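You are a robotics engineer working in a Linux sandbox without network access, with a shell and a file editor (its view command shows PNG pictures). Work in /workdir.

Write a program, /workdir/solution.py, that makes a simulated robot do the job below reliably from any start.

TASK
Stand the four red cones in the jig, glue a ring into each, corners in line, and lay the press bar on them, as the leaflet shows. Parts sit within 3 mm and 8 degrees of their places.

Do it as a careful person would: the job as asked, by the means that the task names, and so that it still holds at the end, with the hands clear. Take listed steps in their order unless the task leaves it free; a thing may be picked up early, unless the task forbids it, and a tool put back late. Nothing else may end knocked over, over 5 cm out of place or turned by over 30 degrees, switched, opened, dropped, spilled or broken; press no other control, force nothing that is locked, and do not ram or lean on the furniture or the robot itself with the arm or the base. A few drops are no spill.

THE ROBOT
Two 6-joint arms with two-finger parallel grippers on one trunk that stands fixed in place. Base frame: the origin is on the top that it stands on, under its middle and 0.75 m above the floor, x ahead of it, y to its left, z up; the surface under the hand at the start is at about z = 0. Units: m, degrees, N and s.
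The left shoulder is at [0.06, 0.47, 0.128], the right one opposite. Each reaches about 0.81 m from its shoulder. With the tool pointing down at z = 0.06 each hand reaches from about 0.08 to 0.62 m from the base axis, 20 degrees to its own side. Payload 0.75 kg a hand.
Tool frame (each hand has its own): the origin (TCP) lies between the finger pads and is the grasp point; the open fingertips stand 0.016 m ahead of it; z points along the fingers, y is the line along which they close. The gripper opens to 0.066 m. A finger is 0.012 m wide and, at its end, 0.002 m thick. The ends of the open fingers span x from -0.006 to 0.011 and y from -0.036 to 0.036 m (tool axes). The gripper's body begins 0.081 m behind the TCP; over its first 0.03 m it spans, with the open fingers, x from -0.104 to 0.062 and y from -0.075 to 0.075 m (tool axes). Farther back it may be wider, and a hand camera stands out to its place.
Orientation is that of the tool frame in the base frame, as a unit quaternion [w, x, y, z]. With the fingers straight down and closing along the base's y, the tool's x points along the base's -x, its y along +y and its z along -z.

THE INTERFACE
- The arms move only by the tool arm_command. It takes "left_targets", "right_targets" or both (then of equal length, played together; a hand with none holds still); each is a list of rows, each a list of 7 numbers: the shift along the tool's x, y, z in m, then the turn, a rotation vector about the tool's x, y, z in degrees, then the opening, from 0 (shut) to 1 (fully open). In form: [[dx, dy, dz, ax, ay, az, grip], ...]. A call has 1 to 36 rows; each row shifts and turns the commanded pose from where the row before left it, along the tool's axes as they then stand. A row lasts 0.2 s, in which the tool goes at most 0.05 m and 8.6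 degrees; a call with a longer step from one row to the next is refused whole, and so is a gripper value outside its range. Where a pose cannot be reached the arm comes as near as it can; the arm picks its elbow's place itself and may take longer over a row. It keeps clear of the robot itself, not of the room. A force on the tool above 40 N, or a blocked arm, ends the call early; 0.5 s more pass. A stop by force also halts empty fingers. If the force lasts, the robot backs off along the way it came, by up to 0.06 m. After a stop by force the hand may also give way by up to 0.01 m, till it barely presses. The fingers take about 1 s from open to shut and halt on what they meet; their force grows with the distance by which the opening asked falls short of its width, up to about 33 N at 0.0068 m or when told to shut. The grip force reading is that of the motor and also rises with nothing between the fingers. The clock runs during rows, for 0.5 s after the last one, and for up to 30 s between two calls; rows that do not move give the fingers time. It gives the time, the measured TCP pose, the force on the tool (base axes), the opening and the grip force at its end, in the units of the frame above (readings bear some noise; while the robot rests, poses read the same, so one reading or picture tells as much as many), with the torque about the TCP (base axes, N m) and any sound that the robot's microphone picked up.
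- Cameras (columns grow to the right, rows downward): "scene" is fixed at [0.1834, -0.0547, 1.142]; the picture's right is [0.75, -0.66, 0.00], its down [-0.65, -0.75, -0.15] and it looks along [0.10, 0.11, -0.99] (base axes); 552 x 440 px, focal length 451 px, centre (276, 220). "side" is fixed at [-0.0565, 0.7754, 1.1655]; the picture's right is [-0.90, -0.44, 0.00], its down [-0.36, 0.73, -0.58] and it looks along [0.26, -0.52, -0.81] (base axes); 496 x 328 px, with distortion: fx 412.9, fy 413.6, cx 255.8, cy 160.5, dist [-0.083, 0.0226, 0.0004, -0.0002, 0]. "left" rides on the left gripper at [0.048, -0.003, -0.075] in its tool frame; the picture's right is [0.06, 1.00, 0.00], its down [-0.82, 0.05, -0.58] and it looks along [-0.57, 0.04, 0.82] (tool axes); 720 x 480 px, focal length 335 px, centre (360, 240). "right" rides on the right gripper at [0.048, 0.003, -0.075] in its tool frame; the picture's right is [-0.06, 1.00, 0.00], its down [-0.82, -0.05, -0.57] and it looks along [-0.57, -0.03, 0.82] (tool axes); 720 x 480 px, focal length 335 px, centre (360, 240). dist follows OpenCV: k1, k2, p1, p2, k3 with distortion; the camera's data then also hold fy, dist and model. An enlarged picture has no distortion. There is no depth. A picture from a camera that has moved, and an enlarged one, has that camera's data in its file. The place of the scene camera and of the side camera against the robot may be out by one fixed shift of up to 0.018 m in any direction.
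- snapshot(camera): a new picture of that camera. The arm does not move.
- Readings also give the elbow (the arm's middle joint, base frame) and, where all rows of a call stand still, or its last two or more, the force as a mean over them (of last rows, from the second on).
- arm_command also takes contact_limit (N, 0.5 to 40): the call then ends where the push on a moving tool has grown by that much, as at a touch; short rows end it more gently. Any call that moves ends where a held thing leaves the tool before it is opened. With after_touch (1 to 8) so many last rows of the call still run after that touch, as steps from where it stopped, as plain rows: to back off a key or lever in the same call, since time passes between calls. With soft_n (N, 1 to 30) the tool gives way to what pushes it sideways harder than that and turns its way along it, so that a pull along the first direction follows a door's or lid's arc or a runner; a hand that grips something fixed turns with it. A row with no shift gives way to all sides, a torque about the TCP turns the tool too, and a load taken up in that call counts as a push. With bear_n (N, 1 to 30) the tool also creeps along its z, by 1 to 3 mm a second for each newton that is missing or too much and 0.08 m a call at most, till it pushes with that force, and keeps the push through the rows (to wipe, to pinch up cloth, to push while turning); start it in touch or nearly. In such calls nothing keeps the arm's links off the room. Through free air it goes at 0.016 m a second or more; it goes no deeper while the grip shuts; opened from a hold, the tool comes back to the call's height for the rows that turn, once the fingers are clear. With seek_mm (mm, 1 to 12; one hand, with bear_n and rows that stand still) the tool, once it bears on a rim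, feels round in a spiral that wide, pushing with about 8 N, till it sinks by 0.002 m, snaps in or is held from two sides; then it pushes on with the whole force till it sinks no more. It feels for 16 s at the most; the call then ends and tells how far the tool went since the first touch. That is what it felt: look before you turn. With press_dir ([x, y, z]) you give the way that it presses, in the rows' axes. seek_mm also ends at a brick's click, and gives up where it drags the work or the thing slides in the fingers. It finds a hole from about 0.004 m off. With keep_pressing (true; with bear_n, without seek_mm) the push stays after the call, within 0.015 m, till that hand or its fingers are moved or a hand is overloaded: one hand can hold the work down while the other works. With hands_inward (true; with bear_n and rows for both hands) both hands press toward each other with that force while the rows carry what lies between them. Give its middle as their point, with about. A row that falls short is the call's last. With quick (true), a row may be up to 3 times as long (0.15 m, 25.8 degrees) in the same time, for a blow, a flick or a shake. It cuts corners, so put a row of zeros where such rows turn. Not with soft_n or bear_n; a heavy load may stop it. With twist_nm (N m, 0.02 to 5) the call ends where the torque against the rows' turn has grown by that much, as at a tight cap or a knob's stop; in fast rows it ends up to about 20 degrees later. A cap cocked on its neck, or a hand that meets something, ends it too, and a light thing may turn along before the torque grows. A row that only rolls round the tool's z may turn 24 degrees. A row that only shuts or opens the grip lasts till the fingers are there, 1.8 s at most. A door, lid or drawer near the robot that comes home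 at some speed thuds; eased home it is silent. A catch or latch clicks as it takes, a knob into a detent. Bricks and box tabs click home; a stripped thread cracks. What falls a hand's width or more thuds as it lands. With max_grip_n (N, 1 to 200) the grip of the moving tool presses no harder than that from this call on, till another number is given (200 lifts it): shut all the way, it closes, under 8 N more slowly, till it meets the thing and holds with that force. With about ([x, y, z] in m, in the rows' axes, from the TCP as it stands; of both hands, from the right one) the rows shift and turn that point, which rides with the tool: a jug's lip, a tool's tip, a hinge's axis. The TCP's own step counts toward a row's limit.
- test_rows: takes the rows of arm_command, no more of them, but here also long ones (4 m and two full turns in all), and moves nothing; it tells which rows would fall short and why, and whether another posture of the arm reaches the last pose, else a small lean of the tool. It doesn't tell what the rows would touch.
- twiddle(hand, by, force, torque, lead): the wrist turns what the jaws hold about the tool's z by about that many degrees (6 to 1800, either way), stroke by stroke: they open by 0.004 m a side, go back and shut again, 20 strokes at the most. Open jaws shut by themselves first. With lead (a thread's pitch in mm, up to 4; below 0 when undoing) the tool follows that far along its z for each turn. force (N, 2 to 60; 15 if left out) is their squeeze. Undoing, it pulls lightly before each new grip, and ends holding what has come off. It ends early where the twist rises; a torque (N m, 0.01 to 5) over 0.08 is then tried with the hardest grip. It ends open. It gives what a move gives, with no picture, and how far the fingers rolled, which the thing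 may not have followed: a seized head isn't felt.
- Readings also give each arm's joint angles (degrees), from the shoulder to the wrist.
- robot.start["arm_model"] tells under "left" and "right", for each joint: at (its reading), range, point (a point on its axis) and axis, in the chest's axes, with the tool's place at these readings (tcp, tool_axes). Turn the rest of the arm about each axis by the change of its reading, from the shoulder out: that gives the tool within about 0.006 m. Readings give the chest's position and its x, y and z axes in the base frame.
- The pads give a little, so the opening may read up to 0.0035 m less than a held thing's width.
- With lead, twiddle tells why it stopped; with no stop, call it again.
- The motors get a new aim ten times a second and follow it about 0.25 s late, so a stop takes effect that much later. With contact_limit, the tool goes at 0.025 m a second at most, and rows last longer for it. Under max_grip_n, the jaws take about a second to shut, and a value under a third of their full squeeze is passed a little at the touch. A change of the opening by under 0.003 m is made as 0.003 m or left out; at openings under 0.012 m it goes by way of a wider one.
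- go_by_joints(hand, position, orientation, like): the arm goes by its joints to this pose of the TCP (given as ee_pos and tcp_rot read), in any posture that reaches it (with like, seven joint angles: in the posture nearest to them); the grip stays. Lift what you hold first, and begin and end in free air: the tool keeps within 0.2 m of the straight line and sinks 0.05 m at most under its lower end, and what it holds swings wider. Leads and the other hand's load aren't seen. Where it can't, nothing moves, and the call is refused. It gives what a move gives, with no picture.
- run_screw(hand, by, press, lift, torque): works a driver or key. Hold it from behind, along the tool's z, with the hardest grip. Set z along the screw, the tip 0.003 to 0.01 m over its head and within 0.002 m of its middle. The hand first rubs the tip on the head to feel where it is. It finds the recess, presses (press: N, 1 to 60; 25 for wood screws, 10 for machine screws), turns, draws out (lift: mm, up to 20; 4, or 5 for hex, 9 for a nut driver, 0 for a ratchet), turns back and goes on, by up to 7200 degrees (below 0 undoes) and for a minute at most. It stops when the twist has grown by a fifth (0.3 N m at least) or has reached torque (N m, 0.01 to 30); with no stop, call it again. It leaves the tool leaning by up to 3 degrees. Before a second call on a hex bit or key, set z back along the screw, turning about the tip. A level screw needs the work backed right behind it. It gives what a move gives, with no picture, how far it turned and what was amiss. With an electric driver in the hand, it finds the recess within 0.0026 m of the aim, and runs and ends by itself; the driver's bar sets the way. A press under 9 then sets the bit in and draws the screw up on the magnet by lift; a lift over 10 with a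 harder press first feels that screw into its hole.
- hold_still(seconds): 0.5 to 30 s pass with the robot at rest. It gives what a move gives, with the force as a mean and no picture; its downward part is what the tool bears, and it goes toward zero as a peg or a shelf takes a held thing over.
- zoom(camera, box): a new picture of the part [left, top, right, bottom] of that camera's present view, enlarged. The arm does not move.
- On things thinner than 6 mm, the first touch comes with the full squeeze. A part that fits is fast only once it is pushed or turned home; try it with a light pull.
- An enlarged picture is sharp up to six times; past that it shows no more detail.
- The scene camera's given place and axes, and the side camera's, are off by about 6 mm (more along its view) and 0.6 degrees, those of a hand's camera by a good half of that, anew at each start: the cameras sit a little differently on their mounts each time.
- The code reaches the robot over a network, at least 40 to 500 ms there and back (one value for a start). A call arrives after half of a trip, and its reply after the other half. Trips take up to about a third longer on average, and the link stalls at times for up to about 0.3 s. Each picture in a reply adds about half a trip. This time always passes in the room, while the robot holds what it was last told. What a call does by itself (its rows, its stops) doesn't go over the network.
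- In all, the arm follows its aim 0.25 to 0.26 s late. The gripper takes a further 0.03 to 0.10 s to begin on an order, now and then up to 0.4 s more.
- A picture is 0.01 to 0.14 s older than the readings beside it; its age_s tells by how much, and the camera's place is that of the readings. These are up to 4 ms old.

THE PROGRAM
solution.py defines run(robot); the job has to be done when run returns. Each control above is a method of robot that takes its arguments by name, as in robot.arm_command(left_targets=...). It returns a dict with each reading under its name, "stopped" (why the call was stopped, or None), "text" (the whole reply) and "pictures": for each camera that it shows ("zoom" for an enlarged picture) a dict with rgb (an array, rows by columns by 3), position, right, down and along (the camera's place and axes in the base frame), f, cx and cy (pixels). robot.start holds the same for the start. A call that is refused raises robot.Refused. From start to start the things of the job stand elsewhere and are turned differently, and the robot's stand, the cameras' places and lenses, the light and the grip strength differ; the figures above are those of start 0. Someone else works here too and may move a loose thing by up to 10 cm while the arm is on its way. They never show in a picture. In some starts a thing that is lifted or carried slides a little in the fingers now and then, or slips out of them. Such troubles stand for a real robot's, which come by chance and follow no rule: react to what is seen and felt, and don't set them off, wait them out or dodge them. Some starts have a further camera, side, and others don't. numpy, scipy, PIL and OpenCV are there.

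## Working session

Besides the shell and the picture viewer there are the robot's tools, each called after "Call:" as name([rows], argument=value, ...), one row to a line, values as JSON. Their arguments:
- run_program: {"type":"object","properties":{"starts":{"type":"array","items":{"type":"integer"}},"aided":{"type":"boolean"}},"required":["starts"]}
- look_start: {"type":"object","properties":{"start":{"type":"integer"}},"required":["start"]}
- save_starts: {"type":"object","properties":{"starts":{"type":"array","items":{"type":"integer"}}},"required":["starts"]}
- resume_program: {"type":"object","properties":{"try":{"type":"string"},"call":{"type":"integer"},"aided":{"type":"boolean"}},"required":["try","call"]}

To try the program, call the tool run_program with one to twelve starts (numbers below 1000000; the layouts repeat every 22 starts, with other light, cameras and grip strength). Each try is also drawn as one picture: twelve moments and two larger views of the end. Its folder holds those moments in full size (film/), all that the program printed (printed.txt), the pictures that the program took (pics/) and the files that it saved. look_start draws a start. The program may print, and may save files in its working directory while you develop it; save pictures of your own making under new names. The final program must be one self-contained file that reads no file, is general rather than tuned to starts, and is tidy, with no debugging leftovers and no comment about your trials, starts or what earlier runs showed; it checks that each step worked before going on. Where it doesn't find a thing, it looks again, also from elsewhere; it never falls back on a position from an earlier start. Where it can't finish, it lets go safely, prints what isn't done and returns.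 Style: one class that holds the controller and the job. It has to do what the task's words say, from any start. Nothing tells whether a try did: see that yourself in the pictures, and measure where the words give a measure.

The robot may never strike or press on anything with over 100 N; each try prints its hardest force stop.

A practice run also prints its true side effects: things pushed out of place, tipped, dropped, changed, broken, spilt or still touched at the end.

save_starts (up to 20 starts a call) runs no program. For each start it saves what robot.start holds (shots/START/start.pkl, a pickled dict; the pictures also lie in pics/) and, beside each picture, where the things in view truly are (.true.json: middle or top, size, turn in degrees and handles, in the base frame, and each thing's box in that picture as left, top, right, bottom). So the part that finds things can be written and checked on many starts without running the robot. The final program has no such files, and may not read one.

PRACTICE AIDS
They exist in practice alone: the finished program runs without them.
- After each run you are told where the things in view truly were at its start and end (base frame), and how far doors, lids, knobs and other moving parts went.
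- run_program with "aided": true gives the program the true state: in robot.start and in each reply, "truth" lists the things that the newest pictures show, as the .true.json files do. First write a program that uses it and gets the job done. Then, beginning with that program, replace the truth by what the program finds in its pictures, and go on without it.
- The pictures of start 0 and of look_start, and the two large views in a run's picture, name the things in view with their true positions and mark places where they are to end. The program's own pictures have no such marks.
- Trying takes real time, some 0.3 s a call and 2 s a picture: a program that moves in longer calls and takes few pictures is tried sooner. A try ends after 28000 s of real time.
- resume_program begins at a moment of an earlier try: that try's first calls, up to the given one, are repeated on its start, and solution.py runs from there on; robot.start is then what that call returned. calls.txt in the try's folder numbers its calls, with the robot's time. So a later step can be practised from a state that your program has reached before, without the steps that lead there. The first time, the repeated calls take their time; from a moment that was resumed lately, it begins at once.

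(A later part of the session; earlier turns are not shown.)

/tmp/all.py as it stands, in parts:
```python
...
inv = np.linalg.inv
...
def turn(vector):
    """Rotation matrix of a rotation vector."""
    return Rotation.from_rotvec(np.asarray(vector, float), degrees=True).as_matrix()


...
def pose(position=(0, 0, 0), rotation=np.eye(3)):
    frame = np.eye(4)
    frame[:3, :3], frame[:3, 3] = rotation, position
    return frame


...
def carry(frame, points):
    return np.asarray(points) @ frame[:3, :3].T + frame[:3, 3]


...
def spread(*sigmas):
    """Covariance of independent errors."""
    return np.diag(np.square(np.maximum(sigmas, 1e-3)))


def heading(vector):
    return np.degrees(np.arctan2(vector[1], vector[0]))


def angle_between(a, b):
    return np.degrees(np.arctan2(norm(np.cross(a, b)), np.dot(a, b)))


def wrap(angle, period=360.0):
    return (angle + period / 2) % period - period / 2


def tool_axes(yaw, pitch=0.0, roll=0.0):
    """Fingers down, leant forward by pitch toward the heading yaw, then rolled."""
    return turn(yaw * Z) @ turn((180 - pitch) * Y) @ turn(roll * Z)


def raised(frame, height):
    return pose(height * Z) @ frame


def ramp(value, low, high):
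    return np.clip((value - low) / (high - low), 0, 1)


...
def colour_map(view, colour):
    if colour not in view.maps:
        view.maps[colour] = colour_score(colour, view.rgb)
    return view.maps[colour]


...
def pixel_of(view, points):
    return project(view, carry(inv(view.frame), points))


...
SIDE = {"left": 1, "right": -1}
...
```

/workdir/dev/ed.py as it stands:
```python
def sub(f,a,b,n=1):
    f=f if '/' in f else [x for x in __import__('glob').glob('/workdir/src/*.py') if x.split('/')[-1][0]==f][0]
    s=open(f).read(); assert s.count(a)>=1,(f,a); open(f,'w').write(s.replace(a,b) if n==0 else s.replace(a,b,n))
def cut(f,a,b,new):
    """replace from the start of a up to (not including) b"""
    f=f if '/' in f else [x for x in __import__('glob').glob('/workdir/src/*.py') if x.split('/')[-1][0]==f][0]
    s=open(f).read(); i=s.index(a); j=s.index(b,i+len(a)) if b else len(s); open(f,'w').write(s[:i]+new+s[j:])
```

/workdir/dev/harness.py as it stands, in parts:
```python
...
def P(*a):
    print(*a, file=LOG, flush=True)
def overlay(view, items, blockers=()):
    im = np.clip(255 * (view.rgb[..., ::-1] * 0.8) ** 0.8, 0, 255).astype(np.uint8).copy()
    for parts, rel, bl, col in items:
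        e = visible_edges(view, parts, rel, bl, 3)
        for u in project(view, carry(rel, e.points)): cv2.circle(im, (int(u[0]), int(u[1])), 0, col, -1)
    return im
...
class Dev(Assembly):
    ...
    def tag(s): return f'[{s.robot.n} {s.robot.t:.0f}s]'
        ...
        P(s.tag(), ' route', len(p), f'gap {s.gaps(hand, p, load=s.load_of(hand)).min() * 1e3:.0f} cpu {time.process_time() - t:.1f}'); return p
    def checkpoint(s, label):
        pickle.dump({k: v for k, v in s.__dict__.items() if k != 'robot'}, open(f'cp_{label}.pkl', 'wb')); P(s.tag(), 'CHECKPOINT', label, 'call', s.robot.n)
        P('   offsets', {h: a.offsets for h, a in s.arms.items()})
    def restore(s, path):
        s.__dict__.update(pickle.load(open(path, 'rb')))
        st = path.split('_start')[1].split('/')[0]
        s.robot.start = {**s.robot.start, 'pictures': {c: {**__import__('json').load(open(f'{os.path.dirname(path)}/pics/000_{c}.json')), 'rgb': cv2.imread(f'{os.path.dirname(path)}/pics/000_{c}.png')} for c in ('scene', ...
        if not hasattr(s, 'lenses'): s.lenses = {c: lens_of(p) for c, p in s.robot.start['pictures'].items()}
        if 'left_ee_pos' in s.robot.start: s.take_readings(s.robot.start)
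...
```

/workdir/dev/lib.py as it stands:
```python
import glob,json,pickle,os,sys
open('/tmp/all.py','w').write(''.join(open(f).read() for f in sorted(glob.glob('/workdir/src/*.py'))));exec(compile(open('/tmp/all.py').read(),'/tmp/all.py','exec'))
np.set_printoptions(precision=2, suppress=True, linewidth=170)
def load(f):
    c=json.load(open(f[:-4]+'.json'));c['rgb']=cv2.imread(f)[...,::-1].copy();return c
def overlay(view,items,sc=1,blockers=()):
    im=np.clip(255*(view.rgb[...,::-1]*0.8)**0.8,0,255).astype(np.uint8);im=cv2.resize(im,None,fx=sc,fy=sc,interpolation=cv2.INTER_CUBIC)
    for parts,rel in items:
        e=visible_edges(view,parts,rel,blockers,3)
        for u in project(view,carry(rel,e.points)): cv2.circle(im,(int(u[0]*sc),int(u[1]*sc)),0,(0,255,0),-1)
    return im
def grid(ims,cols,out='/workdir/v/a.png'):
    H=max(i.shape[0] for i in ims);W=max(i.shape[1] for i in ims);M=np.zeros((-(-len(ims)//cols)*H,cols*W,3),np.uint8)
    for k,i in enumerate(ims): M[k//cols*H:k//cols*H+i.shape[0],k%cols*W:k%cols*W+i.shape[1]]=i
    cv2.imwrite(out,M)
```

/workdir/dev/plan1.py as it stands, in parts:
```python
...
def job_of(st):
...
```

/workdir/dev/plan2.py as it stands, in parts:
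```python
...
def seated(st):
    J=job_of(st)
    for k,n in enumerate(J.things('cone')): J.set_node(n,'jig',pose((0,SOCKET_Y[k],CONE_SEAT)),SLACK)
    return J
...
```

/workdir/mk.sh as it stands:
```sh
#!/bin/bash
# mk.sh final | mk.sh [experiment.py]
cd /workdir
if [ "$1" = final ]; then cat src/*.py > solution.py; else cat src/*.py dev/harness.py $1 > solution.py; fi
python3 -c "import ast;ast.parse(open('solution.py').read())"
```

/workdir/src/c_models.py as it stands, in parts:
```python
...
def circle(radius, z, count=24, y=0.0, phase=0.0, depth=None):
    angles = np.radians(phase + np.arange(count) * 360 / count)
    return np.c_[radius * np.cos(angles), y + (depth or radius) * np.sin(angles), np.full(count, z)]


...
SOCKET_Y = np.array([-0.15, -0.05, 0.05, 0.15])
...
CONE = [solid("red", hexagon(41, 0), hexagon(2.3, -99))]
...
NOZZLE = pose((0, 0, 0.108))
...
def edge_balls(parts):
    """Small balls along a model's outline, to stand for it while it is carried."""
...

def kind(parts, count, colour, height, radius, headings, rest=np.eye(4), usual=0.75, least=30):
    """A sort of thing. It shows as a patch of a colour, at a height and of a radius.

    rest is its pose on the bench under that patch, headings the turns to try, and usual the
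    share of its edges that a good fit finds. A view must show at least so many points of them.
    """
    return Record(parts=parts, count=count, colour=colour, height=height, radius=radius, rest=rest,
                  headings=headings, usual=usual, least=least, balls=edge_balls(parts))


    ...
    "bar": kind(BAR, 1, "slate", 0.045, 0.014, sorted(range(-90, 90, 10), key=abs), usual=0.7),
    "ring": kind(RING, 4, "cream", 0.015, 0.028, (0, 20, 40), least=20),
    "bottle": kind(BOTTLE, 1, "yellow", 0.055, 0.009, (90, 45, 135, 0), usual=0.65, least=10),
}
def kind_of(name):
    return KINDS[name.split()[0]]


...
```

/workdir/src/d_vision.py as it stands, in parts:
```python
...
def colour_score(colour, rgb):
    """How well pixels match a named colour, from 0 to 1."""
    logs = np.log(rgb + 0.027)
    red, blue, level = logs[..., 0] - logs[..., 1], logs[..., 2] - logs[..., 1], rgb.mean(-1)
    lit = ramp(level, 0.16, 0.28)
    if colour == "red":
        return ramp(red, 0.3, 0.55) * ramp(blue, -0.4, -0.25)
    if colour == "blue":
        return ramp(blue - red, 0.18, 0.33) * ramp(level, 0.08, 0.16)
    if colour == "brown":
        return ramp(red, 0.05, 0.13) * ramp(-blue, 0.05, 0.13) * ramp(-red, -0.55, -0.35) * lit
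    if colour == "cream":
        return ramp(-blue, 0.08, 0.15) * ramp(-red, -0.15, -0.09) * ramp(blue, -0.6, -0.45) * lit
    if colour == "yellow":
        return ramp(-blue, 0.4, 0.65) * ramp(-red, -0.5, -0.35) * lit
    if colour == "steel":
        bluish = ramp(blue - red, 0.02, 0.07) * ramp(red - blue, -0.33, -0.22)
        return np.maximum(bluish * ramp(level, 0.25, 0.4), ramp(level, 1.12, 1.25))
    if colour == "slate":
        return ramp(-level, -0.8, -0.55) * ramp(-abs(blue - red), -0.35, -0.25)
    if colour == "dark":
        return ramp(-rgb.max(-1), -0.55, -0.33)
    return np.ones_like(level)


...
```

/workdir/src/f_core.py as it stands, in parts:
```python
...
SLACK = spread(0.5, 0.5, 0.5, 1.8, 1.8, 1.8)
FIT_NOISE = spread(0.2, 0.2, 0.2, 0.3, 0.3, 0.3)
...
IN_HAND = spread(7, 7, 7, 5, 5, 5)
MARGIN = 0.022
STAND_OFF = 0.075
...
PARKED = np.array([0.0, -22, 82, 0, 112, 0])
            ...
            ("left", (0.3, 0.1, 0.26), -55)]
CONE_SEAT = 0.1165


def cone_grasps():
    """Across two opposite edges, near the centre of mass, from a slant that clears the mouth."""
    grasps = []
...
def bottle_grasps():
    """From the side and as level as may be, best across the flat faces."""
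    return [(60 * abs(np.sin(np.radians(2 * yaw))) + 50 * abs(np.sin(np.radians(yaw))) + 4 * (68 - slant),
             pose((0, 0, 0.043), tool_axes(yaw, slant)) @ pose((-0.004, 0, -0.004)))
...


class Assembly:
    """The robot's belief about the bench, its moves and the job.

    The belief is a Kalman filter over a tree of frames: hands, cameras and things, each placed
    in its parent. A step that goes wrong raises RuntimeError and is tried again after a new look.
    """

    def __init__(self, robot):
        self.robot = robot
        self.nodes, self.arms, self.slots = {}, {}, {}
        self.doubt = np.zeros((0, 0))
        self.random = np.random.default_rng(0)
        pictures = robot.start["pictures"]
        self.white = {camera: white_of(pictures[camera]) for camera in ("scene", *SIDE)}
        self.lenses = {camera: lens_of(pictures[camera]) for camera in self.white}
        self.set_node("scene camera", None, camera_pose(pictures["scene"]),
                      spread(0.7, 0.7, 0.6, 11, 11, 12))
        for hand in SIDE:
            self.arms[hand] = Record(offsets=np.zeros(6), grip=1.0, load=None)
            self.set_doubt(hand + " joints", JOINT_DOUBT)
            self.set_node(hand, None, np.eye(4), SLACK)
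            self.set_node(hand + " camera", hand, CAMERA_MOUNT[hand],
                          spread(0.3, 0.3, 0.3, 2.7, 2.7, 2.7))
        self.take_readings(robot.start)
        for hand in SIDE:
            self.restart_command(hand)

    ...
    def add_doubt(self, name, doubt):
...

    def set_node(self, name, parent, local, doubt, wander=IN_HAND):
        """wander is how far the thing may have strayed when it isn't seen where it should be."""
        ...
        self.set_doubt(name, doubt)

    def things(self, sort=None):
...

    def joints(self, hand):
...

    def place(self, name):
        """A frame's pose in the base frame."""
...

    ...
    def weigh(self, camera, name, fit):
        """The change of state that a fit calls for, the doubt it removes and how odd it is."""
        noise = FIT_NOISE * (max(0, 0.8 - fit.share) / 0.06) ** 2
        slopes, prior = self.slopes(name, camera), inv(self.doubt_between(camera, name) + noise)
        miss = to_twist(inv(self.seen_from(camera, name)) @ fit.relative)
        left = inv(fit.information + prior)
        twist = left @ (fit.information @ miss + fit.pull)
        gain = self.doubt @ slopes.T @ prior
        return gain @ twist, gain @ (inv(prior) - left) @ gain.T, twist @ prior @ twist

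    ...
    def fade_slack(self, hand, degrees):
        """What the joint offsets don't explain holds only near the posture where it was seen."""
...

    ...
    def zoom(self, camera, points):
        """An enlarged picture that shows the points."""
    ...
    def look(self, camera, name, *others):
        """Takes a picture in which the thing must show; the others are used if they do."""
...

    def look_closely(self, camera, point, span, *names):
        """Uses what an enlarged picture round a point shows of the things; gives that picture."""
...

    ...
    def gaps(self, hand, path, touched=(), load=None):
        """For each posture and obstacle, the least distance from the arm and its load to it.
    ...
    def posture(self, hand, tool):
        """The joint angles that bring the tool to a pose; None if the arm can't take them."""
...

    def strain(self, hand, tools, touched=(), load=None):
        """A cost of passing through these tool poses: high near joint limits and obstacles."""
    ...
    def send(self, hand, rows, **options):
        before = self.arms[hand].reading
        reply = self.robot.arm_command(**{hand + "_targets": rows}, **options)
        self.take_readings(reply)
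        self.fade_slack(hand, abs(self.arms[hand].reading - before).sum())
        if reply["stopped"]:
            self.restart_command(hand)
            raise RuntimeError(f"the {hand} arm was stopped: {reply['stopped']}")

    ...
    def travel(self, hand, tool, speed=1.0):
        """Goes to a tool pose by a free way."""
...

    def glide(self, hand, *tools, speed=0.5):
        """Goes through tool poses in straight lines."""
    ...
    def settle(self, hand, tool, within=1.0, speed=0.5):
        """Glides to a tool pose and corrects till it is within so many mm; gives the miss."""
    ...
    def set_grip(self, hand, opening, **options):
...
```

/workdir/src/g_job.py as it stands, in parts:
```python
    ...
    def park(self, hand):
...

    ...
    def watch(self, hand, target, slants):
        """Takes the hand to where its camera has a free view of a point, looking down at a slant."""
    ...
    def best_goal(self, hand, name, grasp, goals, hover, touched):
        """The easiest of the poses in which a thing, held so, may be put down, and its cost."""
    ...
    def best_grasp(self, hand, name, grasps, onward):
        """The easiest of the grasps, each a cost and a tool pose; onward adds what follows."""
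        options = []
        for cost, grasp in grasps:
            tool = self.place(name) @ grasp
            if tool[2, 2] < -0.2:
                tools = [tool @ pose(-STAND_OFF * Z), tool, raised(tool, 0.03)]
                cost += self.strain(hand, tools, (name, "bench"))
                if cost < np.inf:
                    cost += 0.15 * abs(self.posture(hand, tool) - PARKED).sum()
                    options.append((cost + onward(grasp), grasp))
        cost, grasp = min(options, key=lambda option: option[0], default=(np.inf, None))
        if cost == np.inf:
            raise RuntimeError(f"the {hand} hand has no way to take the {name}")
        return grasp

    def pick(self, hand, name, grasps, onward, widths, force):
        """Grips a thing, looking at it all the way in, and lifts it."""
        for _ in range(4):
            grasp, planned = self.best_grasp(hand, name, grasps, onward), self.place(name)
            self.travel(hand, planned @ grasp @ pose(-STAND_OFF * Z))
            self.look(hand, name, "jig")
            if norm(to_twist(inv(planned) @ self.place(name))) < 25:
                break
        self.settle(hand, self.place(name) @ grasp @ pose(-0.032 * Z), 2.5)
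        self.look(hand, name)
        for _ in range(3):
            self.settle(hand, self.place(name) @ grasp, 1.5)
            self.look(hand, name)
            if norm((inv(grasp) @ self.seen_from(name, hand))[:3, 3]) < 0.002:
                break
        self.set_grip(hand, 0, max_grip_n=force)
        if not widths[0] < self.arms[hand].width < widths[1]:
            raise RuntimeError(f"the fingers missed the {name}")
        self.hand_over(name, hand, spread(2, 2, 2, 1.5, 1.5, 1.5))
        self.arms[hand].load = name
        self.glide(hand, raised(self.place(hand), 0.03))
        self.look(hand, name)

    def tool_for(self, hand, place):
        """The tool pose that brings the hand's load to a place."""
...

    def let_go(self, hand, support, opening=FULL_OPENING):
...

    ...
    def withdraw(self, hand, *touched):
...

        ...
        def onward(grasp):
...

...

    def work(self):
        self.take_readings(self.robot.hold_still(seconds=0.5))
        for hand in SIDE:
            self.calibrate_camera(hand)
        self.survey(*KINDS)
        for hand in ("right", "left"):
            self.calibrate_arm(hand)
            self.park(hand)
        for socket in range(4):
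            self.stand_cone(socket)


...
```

View /workdir/v/a.png

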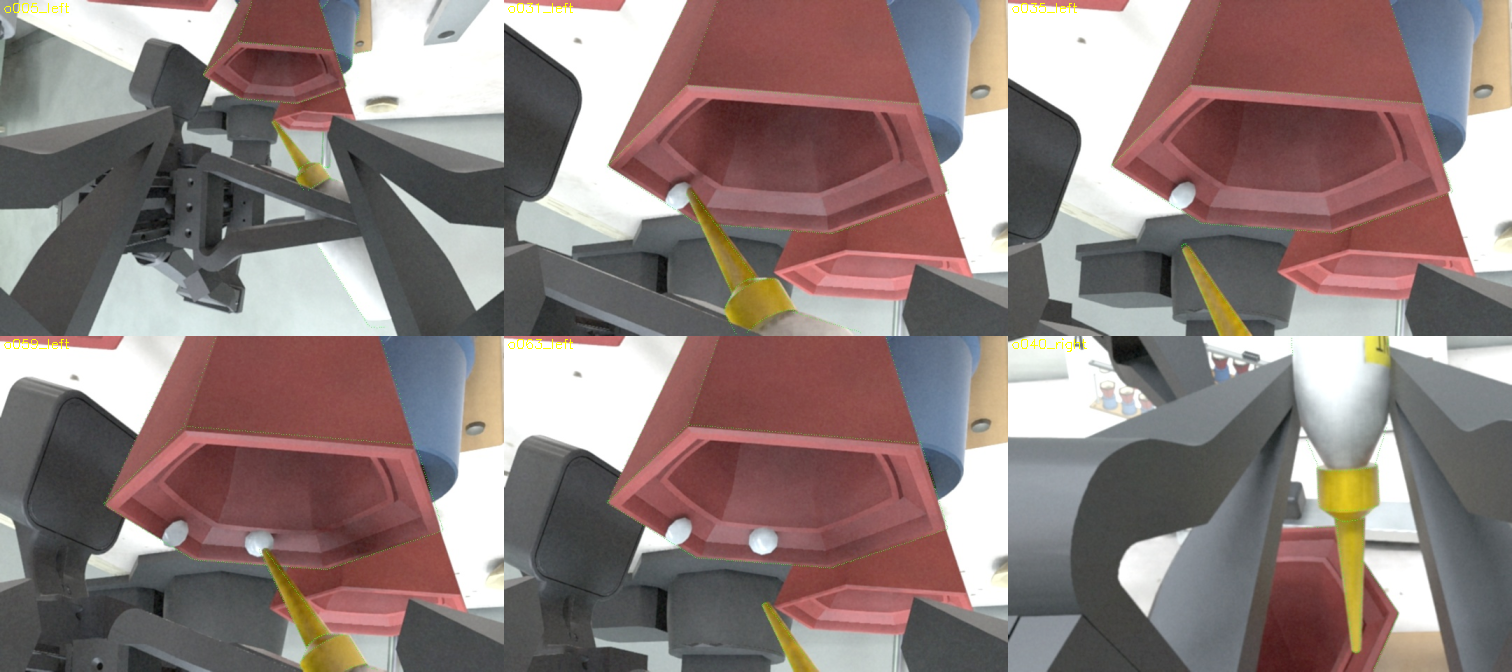

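```bash
cd /workdir && cp -r src /tmp/src_bak1 && python3 - <<'EOF'
exec(open('dev/ed.py').read())
sub('c','''def kind(parts, count, colour, height, radius, headings, rest=np.eye(4), usual=0.75, least=30):
    """A sort of thing. It shows as a patch of a colour, at a height and of a radius.

    rest is its pose on the bench under that patch, headings the turns to try, and usual the
    share of its edges that a good fit finds. A view must show at least so many points of them.
    """
    return Record(parts=parts, count=count, colour=colour, height=height, radius=radius, rest=rest,
                  headings=headings, usual=usual, least=least, balls=edge_balls(parts))
''','''def kind(parts, count, colour, height, radius, headings, rest=np.eye(4), usual=0.75, least=30,
         rough=0.004):
    """A sort of thing. It shows as a patch of a colour, at a height and of a radius.

    rest is its pose on the bench under that patch, headings the turns to try, and usual the
    share of its edges that a good fit finds. A view must show at least so many points of them.
    rough is the share by which its distance, judged by its size, may be out.
    """
    return Record(parts=parts, count=count, colour=colour, height=height, radius=radius, rest=rest,
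                  headings=headings, usual=usual, least=least, rough=rough, balls=edge_balls(parts))
''')
sub('c','(0, 20, 40), least=20),','(0, 20, 40), least=20, rough=0.008),')
sub('c','usual=0.65, least=10),','usual=0.65, least=10,\n                   rough=0.06),')
sub('f','''        noise = FIT_NOISE * (max(0, 0.8 - fit.share) / 0.06) ** 2
''','''        noise = FIT_NOISE * (max(0, 0.8 - fit.share) / 0.06) ** 2
        if name not in SIDE:
            depth = np.r_[0, 0, 0, 1000 * kind_of(name).rough * inv(fit.relative)[:3, 3]]
            noise += np.outer(depth, depth)
''')
sub('f','''        self.fade_slack(hand, abs(self.arms[hand].reading - before).sum())
''','''        self.fade_slack(hand, abs(self.arms[hand].reading - before).sum())
        if self.arms[hand].load:
            self.add_doubt(self.arms[hand].load, CREEP)
''')
sub('f','MARGIN = 0.022','CREEP = spread(0.3, 0.3, 0.3, 0.2, 0.2, 0.2)\nMARGIN = 0.022')
sub('f','CONE_SEAT = 0.1165\n','''CONE_SEAT = 0.1165
RING_SEAT = 0.1005
RING_BITE = 0.0055
GLUE_SPOT = np.array([0.0286, 0, -0.0044])
''')
sub('f','''class Assembly:''','''def ring_grasps():
    """Across two flats, with just the fingers' ends below the rim."""
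    grasps = []
    for flat, slant in itertools.product(range(6), (-15, 0, 15, 30, 42)):
        lean = np.radians(abs(slant))
        level = 0.016 - (RING_BITE - 0.0045 * np.sin(lean)) / np.cos(lean)
        frame = pose((0, 0, 0.016), tool_axes(30 + 60 * flat, slant)) @ pose((-0.0045, 0, -level))
        grasps.append((abs(slant - 8) / 2, frame))
    return grasps


class Assembly:''')
sub('f','''        self.nodes, self.arms, self.slots = {}, {}, {}
''','''        self.nodes, self.arms, self.slots = {}, {}, {}
        self.seated, self.dots = {}, [[] for _ in SOCKET_Y]
''')
cut('g','''        options = []
        for cost, grasp in grasps:''','    def pick(','''        options = []
        for cost, grasp in grasps:
            tool = self.place(name) @ grasp
            if tool[2, 2] < -0.2:
                tools = [tool @ pose(-STAND_OFF * Z), tool, raised(tool, 0.03)]
                cost += self.strain(hand, tools, (name, "bench"))
                if cost < np.inf:
                    options.append((cost + 0.15 * abs(self.posture(hand, tool) - PARKED).sum(), grasp))
        least, best = np.inf, None
        for cost, grasp in sorted(options, key=lambda option: option[0]):
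            if cost < least:
                cost += onward(grasp)
                if cost < least:
                    least, best = cost, grasp
        if best is None:
            raise RuntimeError(f"the {hand} hand has no way to take the {name}")
        return best

''')
sub('g','''    def work(self):''','''    # ------------------------------------------------------------ the glue

    def mouth(self, socket):
        return self.place("jig") @ pose((0, SOCKET_Y[socket], CONE_SEAT))

    def best_dabs(self, socket, grasp):
        """The cost of the easiest way to dab two opposite flats of a seat, and the bottle's poses.

        The nozzle leans along the flats, so that the glue lands on the seat from any height.
        """
        options, cone = [], self.seated["cone", socket]
        for yaw, tilt, roll in itertools.product((30, 150, 210, 330), (30, 45), range(-60, 61, 30)):
            axes = tool_axes(yaw, tilt, roll - heading(grasp[:3, 2]))
            dabs = {flat % 360: pose(turn(flat * Z) @ GLUE_SPOT, axes) @ inv(NOZZLE)
                    for flat in (yaw - 90, yaw + 90)}
            tools = [raised(self.mouth(socket) @ dab, height) @ grasp
                     for height in (0.03, 0) for dab in dabs.values()]
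            cost = self.strain("right", tools, [cone], ("bottle", inv(grasp)))
            if cost < np.inf:
                cost += 0.15 * abs(self.posture("right", tools[0]) - self.joints("right")).sum()
            options.append((cost + tilt / 3, dabs))
        return min(options, key=lambda option: option[0])

    def glue_area(self, view, socket, flat):
        """Square millimetres of white that a view shows on a cone round a flat's glue spot."""
        spot = carry(self.mouth(socket), turn(flat * Z) @ GLUE_SPOT)
        scale = view.f / carry(inv(view.frame), spot)[2] / 1000
        corners = pixel_of(view, carry(self.mouth(socket), CONE[0].corners * 0.97))
        inside, near = np.zeros((2, *view.rgb.shape[:2]), np.uint8)
        cv2.fillConvexPoly(inside, cv2.convexHull(corners.round().astype(np.int32)), 1)
        cv2.circle(near, tuple(map(int, pixel_of(view, spot))), int(8 * scale), 1, -1)
        return (inside * near * colour_map(view, "white")).sum() / scale ** 2

    def watch_nozzle(self, socket):
        """Looks at bottle and cone from three sides; gives the left hand's picture."""
        cone, middle = self.seated["cone", socket], self.mouth(socket)[:3, 3]
        view = self.look_closely("left", middle + 0.008 * Z, 0.04, cone, "bottle")
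        self.look_closely("scene", middle, 0.07, cone, "bottle")
        self.look("right", "bottle", *self.things("cone"))
        return view

    def glue_cone(self, socket):
        cost, dabs = self.best_dabs(socket, inv(self.nodes["bottle"].local))
        if cost == np.inf:
            raise RuntimeError("the nozzle can't be brought to the seat")

        def above(flat, height):
            return self.tool_for("right", raised(self.mouth(socket) @ dabs[flat], height))

        self.travel("right", above(min(dabs), 0.035), 0.7)
        self.look("right", "bottle")
        self.watch("left", self.mouth(socket)[:3, 3] + 0.005 * Z, (45, 55, 65))
        self.look("left", self.seated["cone", socket], "jig", "bottle")
        self.watch_nozzle(socket)
        for flat in sorted(dabs):
            self.settle("right", above(flat, 0.02), 3)
            bare = self.glue_area(self.watch_nozzle(socket), socket, flat)
            for height in (0.003, 0.001, -0.001):
                self.settle("right", above(flat, 0.011), 2)
                self.watch_nozzle(socket)
                self.settle("right", above(flat, height), 2.5, 0.3)
                self.glide("right", above(flat, 0.02))
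                view = self.look_closely("left", self.mouth(socket)[:3, 3], 0.04)
                if self.glue_area(view, socket, flat) > bare + 6:
                    self.dots[socket].append(flat)
                    break
        self.glide("right", raised(self.place("right"), 0.02))
        if not self.dots[socket]:
            raise RuntimeError("no glue came out")

    def take_bottle(self):
        self.pick("right", "bottle", bottle_grasps(), lambda grasp: 0, (0.015, 0.04), 14)

    def return_bottle(self):
        def above(height):
            return self.tool_for("right", raised(self.bottle_place, height))

        self.travel("right", above(0.04), 0.7)
        self.look("right", "bottle", "jig", "bar")
        self.settle("right", above(0.012), 2.5)
        self.look("right", "bottle")
        self.settle("right", above(-0.001), 3, 0.3)
        self.let_go("right", None)
        self.withdraw("right", "bottle", "bench")
        self.look("right", "bottle")

    # ------------------------------------------------------------ the rings

    def ring_goal(self, name, socket, grasp):
        """The easiest seat for a ring, held so, that keeps the fingers off the glue, and its cost."""
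        seats = [pose((0, SOCKET_Y[socket], RING_SEAT), turn(60 * k * Z)) for k in range(6)]
        seats = [seat for seat in seats
                 if all(abs(wrap(heading((seat @ grasp)[:3, 1]) - flat, 180)) > 30
                        for flat in self.dots[socket])]
        goals = [raised(self.place("jig") @ seat, RING_BITE) for seat in seats]
        best, cost = self.best_goal("right", name, grasp, goals, 0.04, [self.seated["cone", socket]])
        return seats[best], cost

    def seat_ring(self, socket):
        cone = self.seated["cone", socket]
        loose = [name for name in self.things("ring") if name not in self.seated.values()]
        name = max(loose, key=lambda ring: self.place(ring)[1, 3])
        self.pick("right", name, ring_grasps(), lambda grasp: self.ring_goal(name, socket, grasp)[1],
                  (0.052, 0.061), 12)
        seat = self.ring_goal(name, socket, inv(self.nodes[name].local))[0]

        def above(height):
            return self.tool_for("right", raised(self.place("jig") @ seat, height))

        self.travel("right", above(0.045), 0.7)
        self.look("right", name, "jig", *self.things("cone"))
        self.settle("right", above(0.02), 2)
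        self.look("right", name, *self.things("cone"))
        self.settle("right", above(RING_BITE + 0.001), 1.5, 0.3)
        self.look("right", name, *self.things("cone"))
        self.let_go("right", "jig")
        self.withdraw("right", name, cone)
        self.look("right", name, *self.things("cone"))

    def work(self):''')
sub('g','''        self.set_grip(hand, 0, max_grip_n=force)
''','''        self.set_grip(hand, 0, max_grip_n=force)
        if name == "bottle":
            self.bottle_place = self.place(name)
''')
sub('d','''    if colour == "dark":''','''    if colour == "white":
        return ramp(-red, -0.3, -0.18) * ramp(blue, -0.3, -0.18) * ramp(level, 0.35, 0.5)
    if colour == "dark":''')
EOF
cat > dev/plan3.py <<'EOF'
exec(open('/workdir/dev/plan2.py').read().split("if __name__")[0])
for st in map(int,sys.argv[1:]):
    J=seated(st);J.seated={('cone',k):n for k,n in enumerate(J.things('cone'))};t=time.time()
    g=J.best_grasp('right','bottle',bottle_grasps(),lambda g:0);out=[]
    J.arms['right'].width=.021
    for s in range(4):
        c,d=J.best_dabs(s,g);B=d[min(d)];J.dots[s]=list(d)
        out.append(f'c{c:.0f} az{heading(B[:,2]):.0f} t{angle_between(B[:3,2],-Z):.0f} h{heading((B@g)[:,2]):.0f}')
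    print(st,'bottle',J.place('bottle')[:2,3],'yaw %.0f slant %.0f'%(heading(g[:,2]),angle_between(g[:3,2],-Z)),out,'%.1fs'%(time.time()-t))
    J.arms['right'].width=.066;out=[];t=time.time()
    for s in range(4):
        loose=[n for n in J.things('ring') if n not in J.seated.values()];name=max(loose,key=lambda r:J.place(r)[1,3])
        try:
            g=J.best_grasp('right',name,ring_grasps(),lambda g:J.ring_goal(name,s,g)[1]);seat,c=J.ring_goal(name,s,g)
            T=J.place(name)@g
            out.append(f'{(J.place(name)[:2,3]*1e3).round()} s{angle_between(g[:3,2],-Z):.0f} p{J.strain("right",[T],(name,"bench")):.0f} c{c:.0f}')
        except RuntimeError as e: out.append(f'{(J.place(name)[:2,3]*1e3).round()} FAIL');seat=pose((0,SOCKET_Y[s],RING_SEAT))
        J.seated['ring',s]=name;J.set_node(name,'jig',seat,SLACK)
    print('    ',out,'%.1fs'%(time.time()-t))
EOF
python3 dev/plan3.py $(seq 0 21)
```

```text
Traceback (most recent call last):
  File "/workdir/dev/plan3.py", line 1, in <module>
    exec(open('/workdir/dev/plan2.py').read().split("if __name__")[0])
    ~~~~^^^^^^^^^^^^^^^^^^^^^^^^^^^^^^^^^^^^^^^^^^^^^^^^^^^^^^^^^^^^^^
  File "<string>", line 1
    exec(open('/workdir/dev/plan1.py').read().split("
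                                                    ^
SyntaxError: unterminated string literal (detected at line 1)
```

```bash
cd /workdir && python3 - <<'EOF'
s=open('dev/plan1.py').read().split("if __name__")[0]
s+='''def seated(st):
    J=job_of(st)
    for k,n in enumerate(J.things('cone')): J.set_node(n,'jig',pose((0,SOCKET_Y[k],CONE_SEAT)),SLACK); J.seated['cone',k]=n
    return J
'''
open('dev/off.py','w').write(s)
s=open('dev/plan3.py').read().split('\n',1)[1]
open('dev/plan3.py','w').write("exec(open('/workdir/dev/off.py').read())\n"+s)
EOF
(python3 dev/plan3.py $(seq 0 10) > /tmp/p1 2>&1 &) ; python3 dev/plan3.py $(seq 11 21) > /tmp/p2 2>&1; sleep 5; cat /tmp/p1 /tmp/p2
```

```text
0 bottle [ 0.35 -0.29] yaw 180 slant 60 ['c192 az-150 t45 h4', 'c222 az150 t45 h-4', 'c225 az150 t45 h-4', 'cinf az30 t30 h-100'] 0.6s
     ['[ 182. -262.] s15 p0 c23', '[ 506. -364.] s15 p0 c27', '[ 185. -372.] s15 p4 c31', '[ 386. -395.] s30 p0 c38'] 1.5s
1 bottle [ 0.39 -0.35] yaw 180 slant 68 ['c115 az-150 t30 h2', 'c122 az150 t30 h-2', 'c122 az150 t30 h-2', 'c135 az150 t30 h-2'] 0.5s
     ['[ 147. -124.] s15 p0 c29', '[ 514. -376.] s30 p0 c35', '[ 316. -388.] s15 p7 c28', '[ 214. -401.] s30 p1 c34'] 2.0s
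2 bottle [ 0.43 -0.33] yaw 180 slant 68 ['c115 az-150 t30 h2', 'c122 az150 t30 h-2', 'c125 az150 t30 h-2', 'c371 az-150 t45 h30'] 0.4s
     ['[ 140. -294.] s0 p0 c24', '[ 308. -352.] s0 p0 c25', '[ 206. -421.] s15 p10 c31', '[ 283. -504.] s30 p0 c38'] 2.2s
3 bottle [ 0.35 -0.31] yaw 180 slant 60 ['c192 az-150 t45 h4', 'c222 az150 t45 h-4', 'c225 az150 t45 h-4', 'cinf az30 t30 h-100'] 0.5s
     ['[  92. -165.] s0 p0 c24', '[ 230. -387.] s0 p0 c25', '[ 392. -394.] s15 p0 c31', '[ 262. -551.] s30 p0 c38'] 2.4s
4 bottle [ 0.45 -0.33] yaw 180 slant 68 ['c115 az-150 t30 h2', 'c122 az150 t30 h-2', 'c125 az150 t30 h-2', 'c371 az-150 t45 h30'] 0.4s
     ['[130.  -1.] s0 p10 c24', '[ 151. -349.] s15 p0 c44', '[ 250. -361.] s15 p6 c31', '[ 337. -492.] s30 p0 c38'] 1.5s
5 bottle [ 0.4  -0.27] yaw 180 slant 60 ['c192 az-150 t45 h4', 'c222 az150 t45 h-4', 'c225 az150 t45 h-4', 'cinf az30 t30 h-100'] 0.4s
     ['[ 137. -335.] s15 p0 c23', '[ 255. -361.] s0 p0 c25', '[ 442. -372.] s15 p0 c31', '[ 350. -548.] s30 p0 c38'] 1.9s
6 bottle [ 0.54 -0.29] yaw 90 slant 52 ['cinf az30 t30 h-104', 'cinf az30 t30 h-104', 'cinf az30 t30 h-104', 'cinf az30 t30 h-104'] 0.4s
     ['[ 182. -186.] s15 p0 c24', '[  82. -274.] s0 p0 c23', '[ 346. -396.] s0 p0 c28', '[ 525. -454.] s30 p0 c34'] 2.2s
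7 bottle [ 0.47 -0.22] yaw 0 slant 60 ['c192 az-150 t45 h4', 'c222 az150 t45 h-4', 'cinf az30 t30 h-100', 'cinf az30 t30 h-100'] 0.4s
     ['[  81. -122.] s0 p8 c25', '[ 480. -334.] s30 p29 c34', '[ 364. -354.] s0 p0 c33', '[ 163. -356.] s30 p24 c36'] 2.0s
8 bottle [ 0.36 -0.34] yaw 180 slant 60 ['c192 az-150 t45 h4', 'c222 az150 t45 h-4', 'c225 az150 t45 h-4', 'cinf az30 t30 h-100'] 0.4s
     ['[  83. -131.] s0 p0 c24', '[  50. -282.] s15 p0 c27', '[ 522. -343.] s30 p2 c32', '[ 186. -378.] s30 p43 c38'] 1.8s
9 bottle [ 0.38 -0.36] yaw 180 slant 60 ['c192 az-150 t45 h4', 'c222 az150 t45 h-4', 'c234 az150 t45 h-4', 'cinf az30 t30 h-100'] 0.4s
     ['[  66. -149.] s0 p0 c25', '[ 289. -391.] s15 p0 c28', '[ 466. -490.] s0 p0 c26', '[ 302. -534.] s15 p0 c33'] 2.8s
10 bottle [ 0.4  -0.35] yaw 180 slant 60 ['c192 az-150 t45 h4', 'c222 az150 t45 h-4', 'c225 az150 t45 h-4', 'cinf az30 t30 h-100'] 0.4s
     ['[ 171. -193.] s15 p0 c23', '[ 265. -348.] s0 p0 c25', '[ 167. -361.] s15 p12 c31', '[ 200. -513.] s30 p78 c38'] 1.5s
11 bottle [ 0.36 -0.27] yaw 180 slant 60 ['c192 az-150 t45 h4', 'c222 az150 t45 h-4', 'c225 az150 t45 h-4', 'cinf az30 t30 h-100'] 0.5s
     ['[175.   4.] s15 p27 c29', '[ 228. -336.] s0 p0 c25', '[ 434. -365.] s15 p0 c31', '[ 283. -444.] s30 p3 c38'] 2.1s
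12 bottle [ 0.48 -0.29] yaw 90 slant 52 ['cinf az30 t30 h-104', 'cinf az30 t30 h-104', 'cinf az30 t30 h-104', 'cinf az30 t30 h-104'] 0.4s
     ['[  82. -233.] s0 p0 c25', '[ 322. -376.] s0 p0 c24', '[ 433. -465.] s0 p0 c26', '[ 213. -491.] s15 p9 c33'] 3.1s
13 bottle [ 0.41 -0.4 ] yaw 180 slant 60 ['c192 az-150 t45 h4', 'c223 az150 t45 h-4', 'c222 az150 t45 h-4', 'c207 az150 t45 h-4'] 0.4s
     ['[ 182. -126.] s15 p0 c24', '[ 161. -285.] s0 p0 c23', '[ 314. -377.] s0 p0 c28', '[ 244. -487.] s30 p1 c34'] 2.1s
14 bottle [ 0.41 -0.3 ] yaw 180 slant 60 ['c192 az-150 t45 h4', 'c222 az150 t45 h-4', 'c234 az150 t45 h-4', 'cinf az30 t30 h-100'] 0.5s
     ['[ 134. -154.] s15 p1 c24', '[ 296. -349.] s0 p0 c24', '[ 400. -430.] s0 p0 c26', '[ 298. -474.] s15 p0 c33'] 2.0s
15 bottle [ 0.37 -0.25] yaw 180 slant 60 ['c191 az-150 t45 h4', 'c234 az150 t45 h-4', 'cinf az30 t30 h-100', 'cinf az30 t30 h-100'] 0.4s
     ['[ 125. -120.] s15 p0 c38', '[  20. -318.] s30 p16 c33', '[ 216. -335.] s15 p1 c33', '[ 410. -443.] s42 p0 c40'] 0.9s
16 bottle [ 0.35 -0.37] yaw 180 slant 52 ['cinf az30 t30 h-104', 'cinf az30 t30 h-104', 'cinf az30 t30 h-104', 'cinf az30 t30 h-104'] 0.4s
     ['[  76. -324.] s15 p4 c23', '[ 426. -339.] s0 p0 c25', '[ 270. -391.] s15 p3 c31', '[ 373. -535.] s30 p14 c38'] 1.7s
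17 bottle [ 0.44 -0.28] yaw 180 slant 68 ['c115 az-150 t30 h2', 'c122 az150 t30 h-2', 'c125 az150 t30 h-2', 'c371 az-150 t45 h30'] 0.5s
     ['[ 165. -218.] s15 p0 c23', '[ 532. -336.] s42 p3 c41', '[ 321. -366.] s15 p0 c31', '[ 332. -507.] s30 p0 c38'] 1.6s
18 bottle [ 0.34 -0.37] yaw 180 slant 60 ['c191 az-150 t45 h4', 'c222 az150 t45 h-4', 'c287 az-30 t45 h176', 'cinf az30 t30 h-100'] 0.4s
     ['[  73. -135.] s15 p0 c39', '[  14. -328.] s15 p0 c22', '[ 266. -380.] s15 p2 c27', '[ 182. -615.] s30 p17 c47'] 1.3s
19 bottle [ 0.36 -0.32] yaw 180 slant 60 ['c192 az-150 t45 h4', 'c222 az150 t45 h-4', 'c225 az150 t45 h-4', 'cinf az30 t30 h-100'] 0.4s
     ['[113. -34.] s15 p17 c23', '[ 100. -276.] s15 p0 c44', '[ 571. -301.] s42 p48 c38', '[ 414. -491.] s30 p0 c38'] 1.6s
20 bottle [ 0.44 -0.34] yaw 180 slant 68 ['c115 az-150 t30 h2', 'c122 az150 t30 h-2', 'c125 az150 t30 h-2', 'c371 az-150 t45 h30'] 0.4s
     ['[110. -81.] s0 p0 c24', '[ 163. -332.] s15 p3 c27', '[ 275. -361.] s15 p0 c31', '[ 376. -445.] s30 p0 c38'] 2.1s
21 bottle [ 0.48 -0.34] yaw 180 slant 68 ['c115 az-150 t30 h2', 'c122 az150 t30 h-2', 'c122 az150 t30 h-2', 'c135 az150 t30 h-2'] 0.4s
     ['[169.   6.] s30 p0 c37', '[ 193. -238.] s15 p22 c25', '[ 298. -400.] s0 p0 c28', '[ 198. -402.] s15 p0 c91'] 1.9s
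```

```bash
cd /workdir && python3 - <<'EOF'
exec(open('dev/ed.py').read())
sub('g','itertools.product((30, 150, 210, 330), (30, 45), range(-60, 61, 30))','itertools.product(range(0, 360, 30), (35, 45, 55, 65), range(-50, 51, 25))')
sub('g','options.append((cost + tilt / 3, dabs))','options.append((cost + (tilt - 35) ** 2 / 12 + 30 * (yaw % 60 == 0), dabs))')
s=open('dev/plan3.py').read().split("    J.arms['right'].width=.066")[0]
s=s.replace("out.append(f'c{c:.0f}","gp=J.gaps('right',[J.posture('right',J.mouth(s)@b@g) for b in d.values()],[J.seated['cone',s]],('bottle',inv(g))).min()*1e3 if c<np.inf else 0\n        out.append(f'g{gp:.0f} c{c:.0f}")
open('dev/plan4.py','w').write(s)
EOF
python3 dev/plan4.py 0 1 2 6 7 9 12 13 15 16 18
```

```text
0 bottle [ 0.35 -0.29] yaw 180 slant 60 ['g12 c148 az-150 t45 h8', 'g20 c97 az180 t45 h-0', 'g20 c101 az180 t45 h-0', 'g15 c203 az180 t45 h22'] 1.9s
1 bottle [ 0.39 -0.35] yaw 180 slant 68 ['g14 c89 az-150 t35 h7', 'g24 c79 az180 t35 h-0', 'g24 c79 az180 t35 h-0', 'g14 c128 az150 t35 h-7'] 2.1s
2 bottle [ 0.43 -0.33] yaw 180 slant 68 ['g14 c88 az-150 t35 h7', 'g24 c79 az180 t35 h-0', 'g24 c83 az180 t35 h-0', 'g18 c134 az180 t35 h23'] 1.8s
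6 bottle [ 0.54 -0.29] yaw 90 slant 52 ['g7 c289 az-150 t55 h10', 'g17 c155 az180 t45 h-0', 'g17 c154 az180 t45 h-0', 'g8 c294 az180 t55 h20'] 1.9s
7 bottle [ 0.47 -0.22] yaw 0 slant 60 ['g12 c147 az-150 t45 h8', 'g20 c97 az180 t45 h-0', 'g15 c124 az180 t45 h-0', 'g15 c201 az180 t45 h22'] 1.9s
9 bottle [ 0.38 -0.36] yaw 180 slant 60 ['g12 c147 az-150 t45 h8', 'g20 c97 az180 t45 h-0', 'g16 c114 az180 t45 h-0', 'g15 c194 az180 t45 h22'] 2.1s
12 bottle [ 0.48 -0.29] yaw 90 slant 52 ['g7 c288 az-150 t55 h10', 'g17 c154 az180 t45 h-0', 'g16 c158 az180 t55 h-0', 'g8 c294 az180 t55 h20'] 1.9s
13 bottle [ 0.41 -0.4 ] yaw 180 slant 60 ['g12 c148 az-150 t45 h8', 'g20 c97 az180 t45 h-0', 'g20 c97 az180 t45 h-0', 'g12 c193 az150 t45 h-8'] 2.0s
15 bottle [ 0.37 -0.25] yaw 180 slant 60 ['g12 c147 az-150 t45 h8', 'g16 c114 az180 t45 h-0', 'g13 c162 az180 t45 h-0', 'g0 cinf az0 t35 h-138'] 1.9s
16 bottle [ 0.35 -0.37] yaw 180 slant 52 ['g7 c289 az-150 t55 h10', 'g17 c155 az180 t45 h-0', 'g17 c158 az180 t45 h-0', 'g8 c310 az180 t55 h20'] 1.9s
18 bottle [ 0.34 -0.37] yaw 180 slant 60 ['g12 c147 az-150 t45 h8', 'g20 c96 az180 t45 h-0', 'g20 c148 az0 t45 h180', 'g15 c195 az0 t45 h158'] 2.0s
```

```bash
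cd /workdir && cat > dev/x4.py <<'EOF'
def main(job):
    job.restore('/workdir/runs/013_start4/cp_cones.pkl')
    job.dots = [[] for _ in SOCKET_Y]
    job.seated = {('cone', int(np.argmin(abs(SOCKET_Y - job.nodes[n].local[1, 3])))): n for n in job.things('cone')}
    job.take_bottle()
    for s in range(4):
        job.glue_cone(s)
    job.park('left')
    job.return_bottle()
    job.park('right')
    v = job.zoom('scene', carry(job.place('jig'), [[0, -.2, .116], [0, .2, .116]]))
    for s in range(4): job.look_closely('scene', job.mouth(s)[:3, 3], .04, job.seated['cone', s])
    job.checkpoint('glued')
EOF
python3 - <<'EOF'
exec(open('dev/ed.py').read())
sub('/workdir/dev/harness.py','''    def checkpoint(s, label):''','''    def glue_area(s, view, socket, flat):
        a = super().glue_area(view, socket, flat); P(s.tag(), ' glue', socket, flat, f'{a:.1f}')
        cv2.imwrite(f'g{view.n:03d}_{view.source}.jpg', overlay(view, [])); return a
    def best_dabs(s, socket, grasp):
        c, d = super().best_dabs(socket, grasp); B = d[min(d)]; P(s.tag(), f' dabs c{c:.0f} az{heading(B[:,2]):.0f} t{angle_between(B[:3,2],-Z):.0f} h{heading((B@grasp)[:,2]):.0f}'); return c, d
    def watch_nozzle(s, socket):
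        v = super().watch_nozzle(socket); P(s.tag(), ' TIP', (inv(s.mouth(socket)) @ s.place('bottle') @ NOZZLE)[:3, 3] * 1e3); return v
    def checkpoint(s, label):''')
EOF
./mk.sh dev/x4.py
```

```text
(no output)
```

Call:
resume_program(try="013_start4", call=111, aided=true)

```text
start 4: the program ran to its end; ended at 280 s after 20 calls; force stops 0; side effects: gel glue is still touched; picture: runs/017_start4/film.png
truly, at the start (base frame, m): red cone middle [0.27, 0.284, 0.018], turned 95.0 degrees; cream ring middle [0.13, -0.001, 0.008], turned -94.0 degrees; red cone middle [0.27, 0.396, 0.018], turned 86.0 degrees; cream ring middle [0.151, -0.349, 0.008], turned 12.0 degrees; red cone middle [0.4, 0.286, 0.018], turned 84.0 degrees; cream ring middle [0.25, -0.361, 0.008], turned 41.0 degrees; red cone middle [0.4, 0.394, 0.018], turned 93.0 degrees; cream ring middle [0.337, -0.492, 0.008], turned 22.0 degrees; press bar middle [0.412, -0.024, 0.024], turned -96.0 degrees; gel glue bottle middle [0.447, -0.332, 0.054], turned -122.0 degrees
truly, at the end (base frame, m): red cone middle [0.283, 0.12, 0.067], turned 90.0 degrees; cream ring middle [0.13, -0.001, 0.008], turned -94.0 degrees; red cone middle [0.283, 0.02, 0.067], turned 91.0 degrees; cream ring middle [0.151, -0.349, 0.008], turned 12.0 degrees; red cone middle [0.283, -0.08, 0.067], turned -30.0 degrees; cream ring middle [0.25, -0.361, 0.008], turned 41.0 degrees; red cone middle [0.283, -0.18, 0.067], turned 31.0 degrees; cream ring middle [0.337, -0.492, 0.008], turned 22.0 degrees; press bar middle [0.412, -0.024, 0.024], turned -96.0 degrees; gel glue bottle middle [0.299, -0.143, 0.179], turned 169.0 degrees; leaflet middle [0.628, 0.013, 0.133], turned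 -89.0 degrees
, ' TIP', (inv(s.mouth(socket)) @ s.place('bottle') @ NOZZLE)[:3, 3] * 1e3); return v
  File "solution.py", line 1321, in watch_nozzle
    self.look("right", "bottle", *self.things("cone"))
    ~~~~~~~~~^^^^^^^^^^^^^^^^^^^^^^^^^^^^^^^^^^^^^^^^^
  File "solution.py", line 862, in look
    raise RuntimeError(f"the {name} is not where it should be")
RuntimeError: the bottle is not where it should be
```

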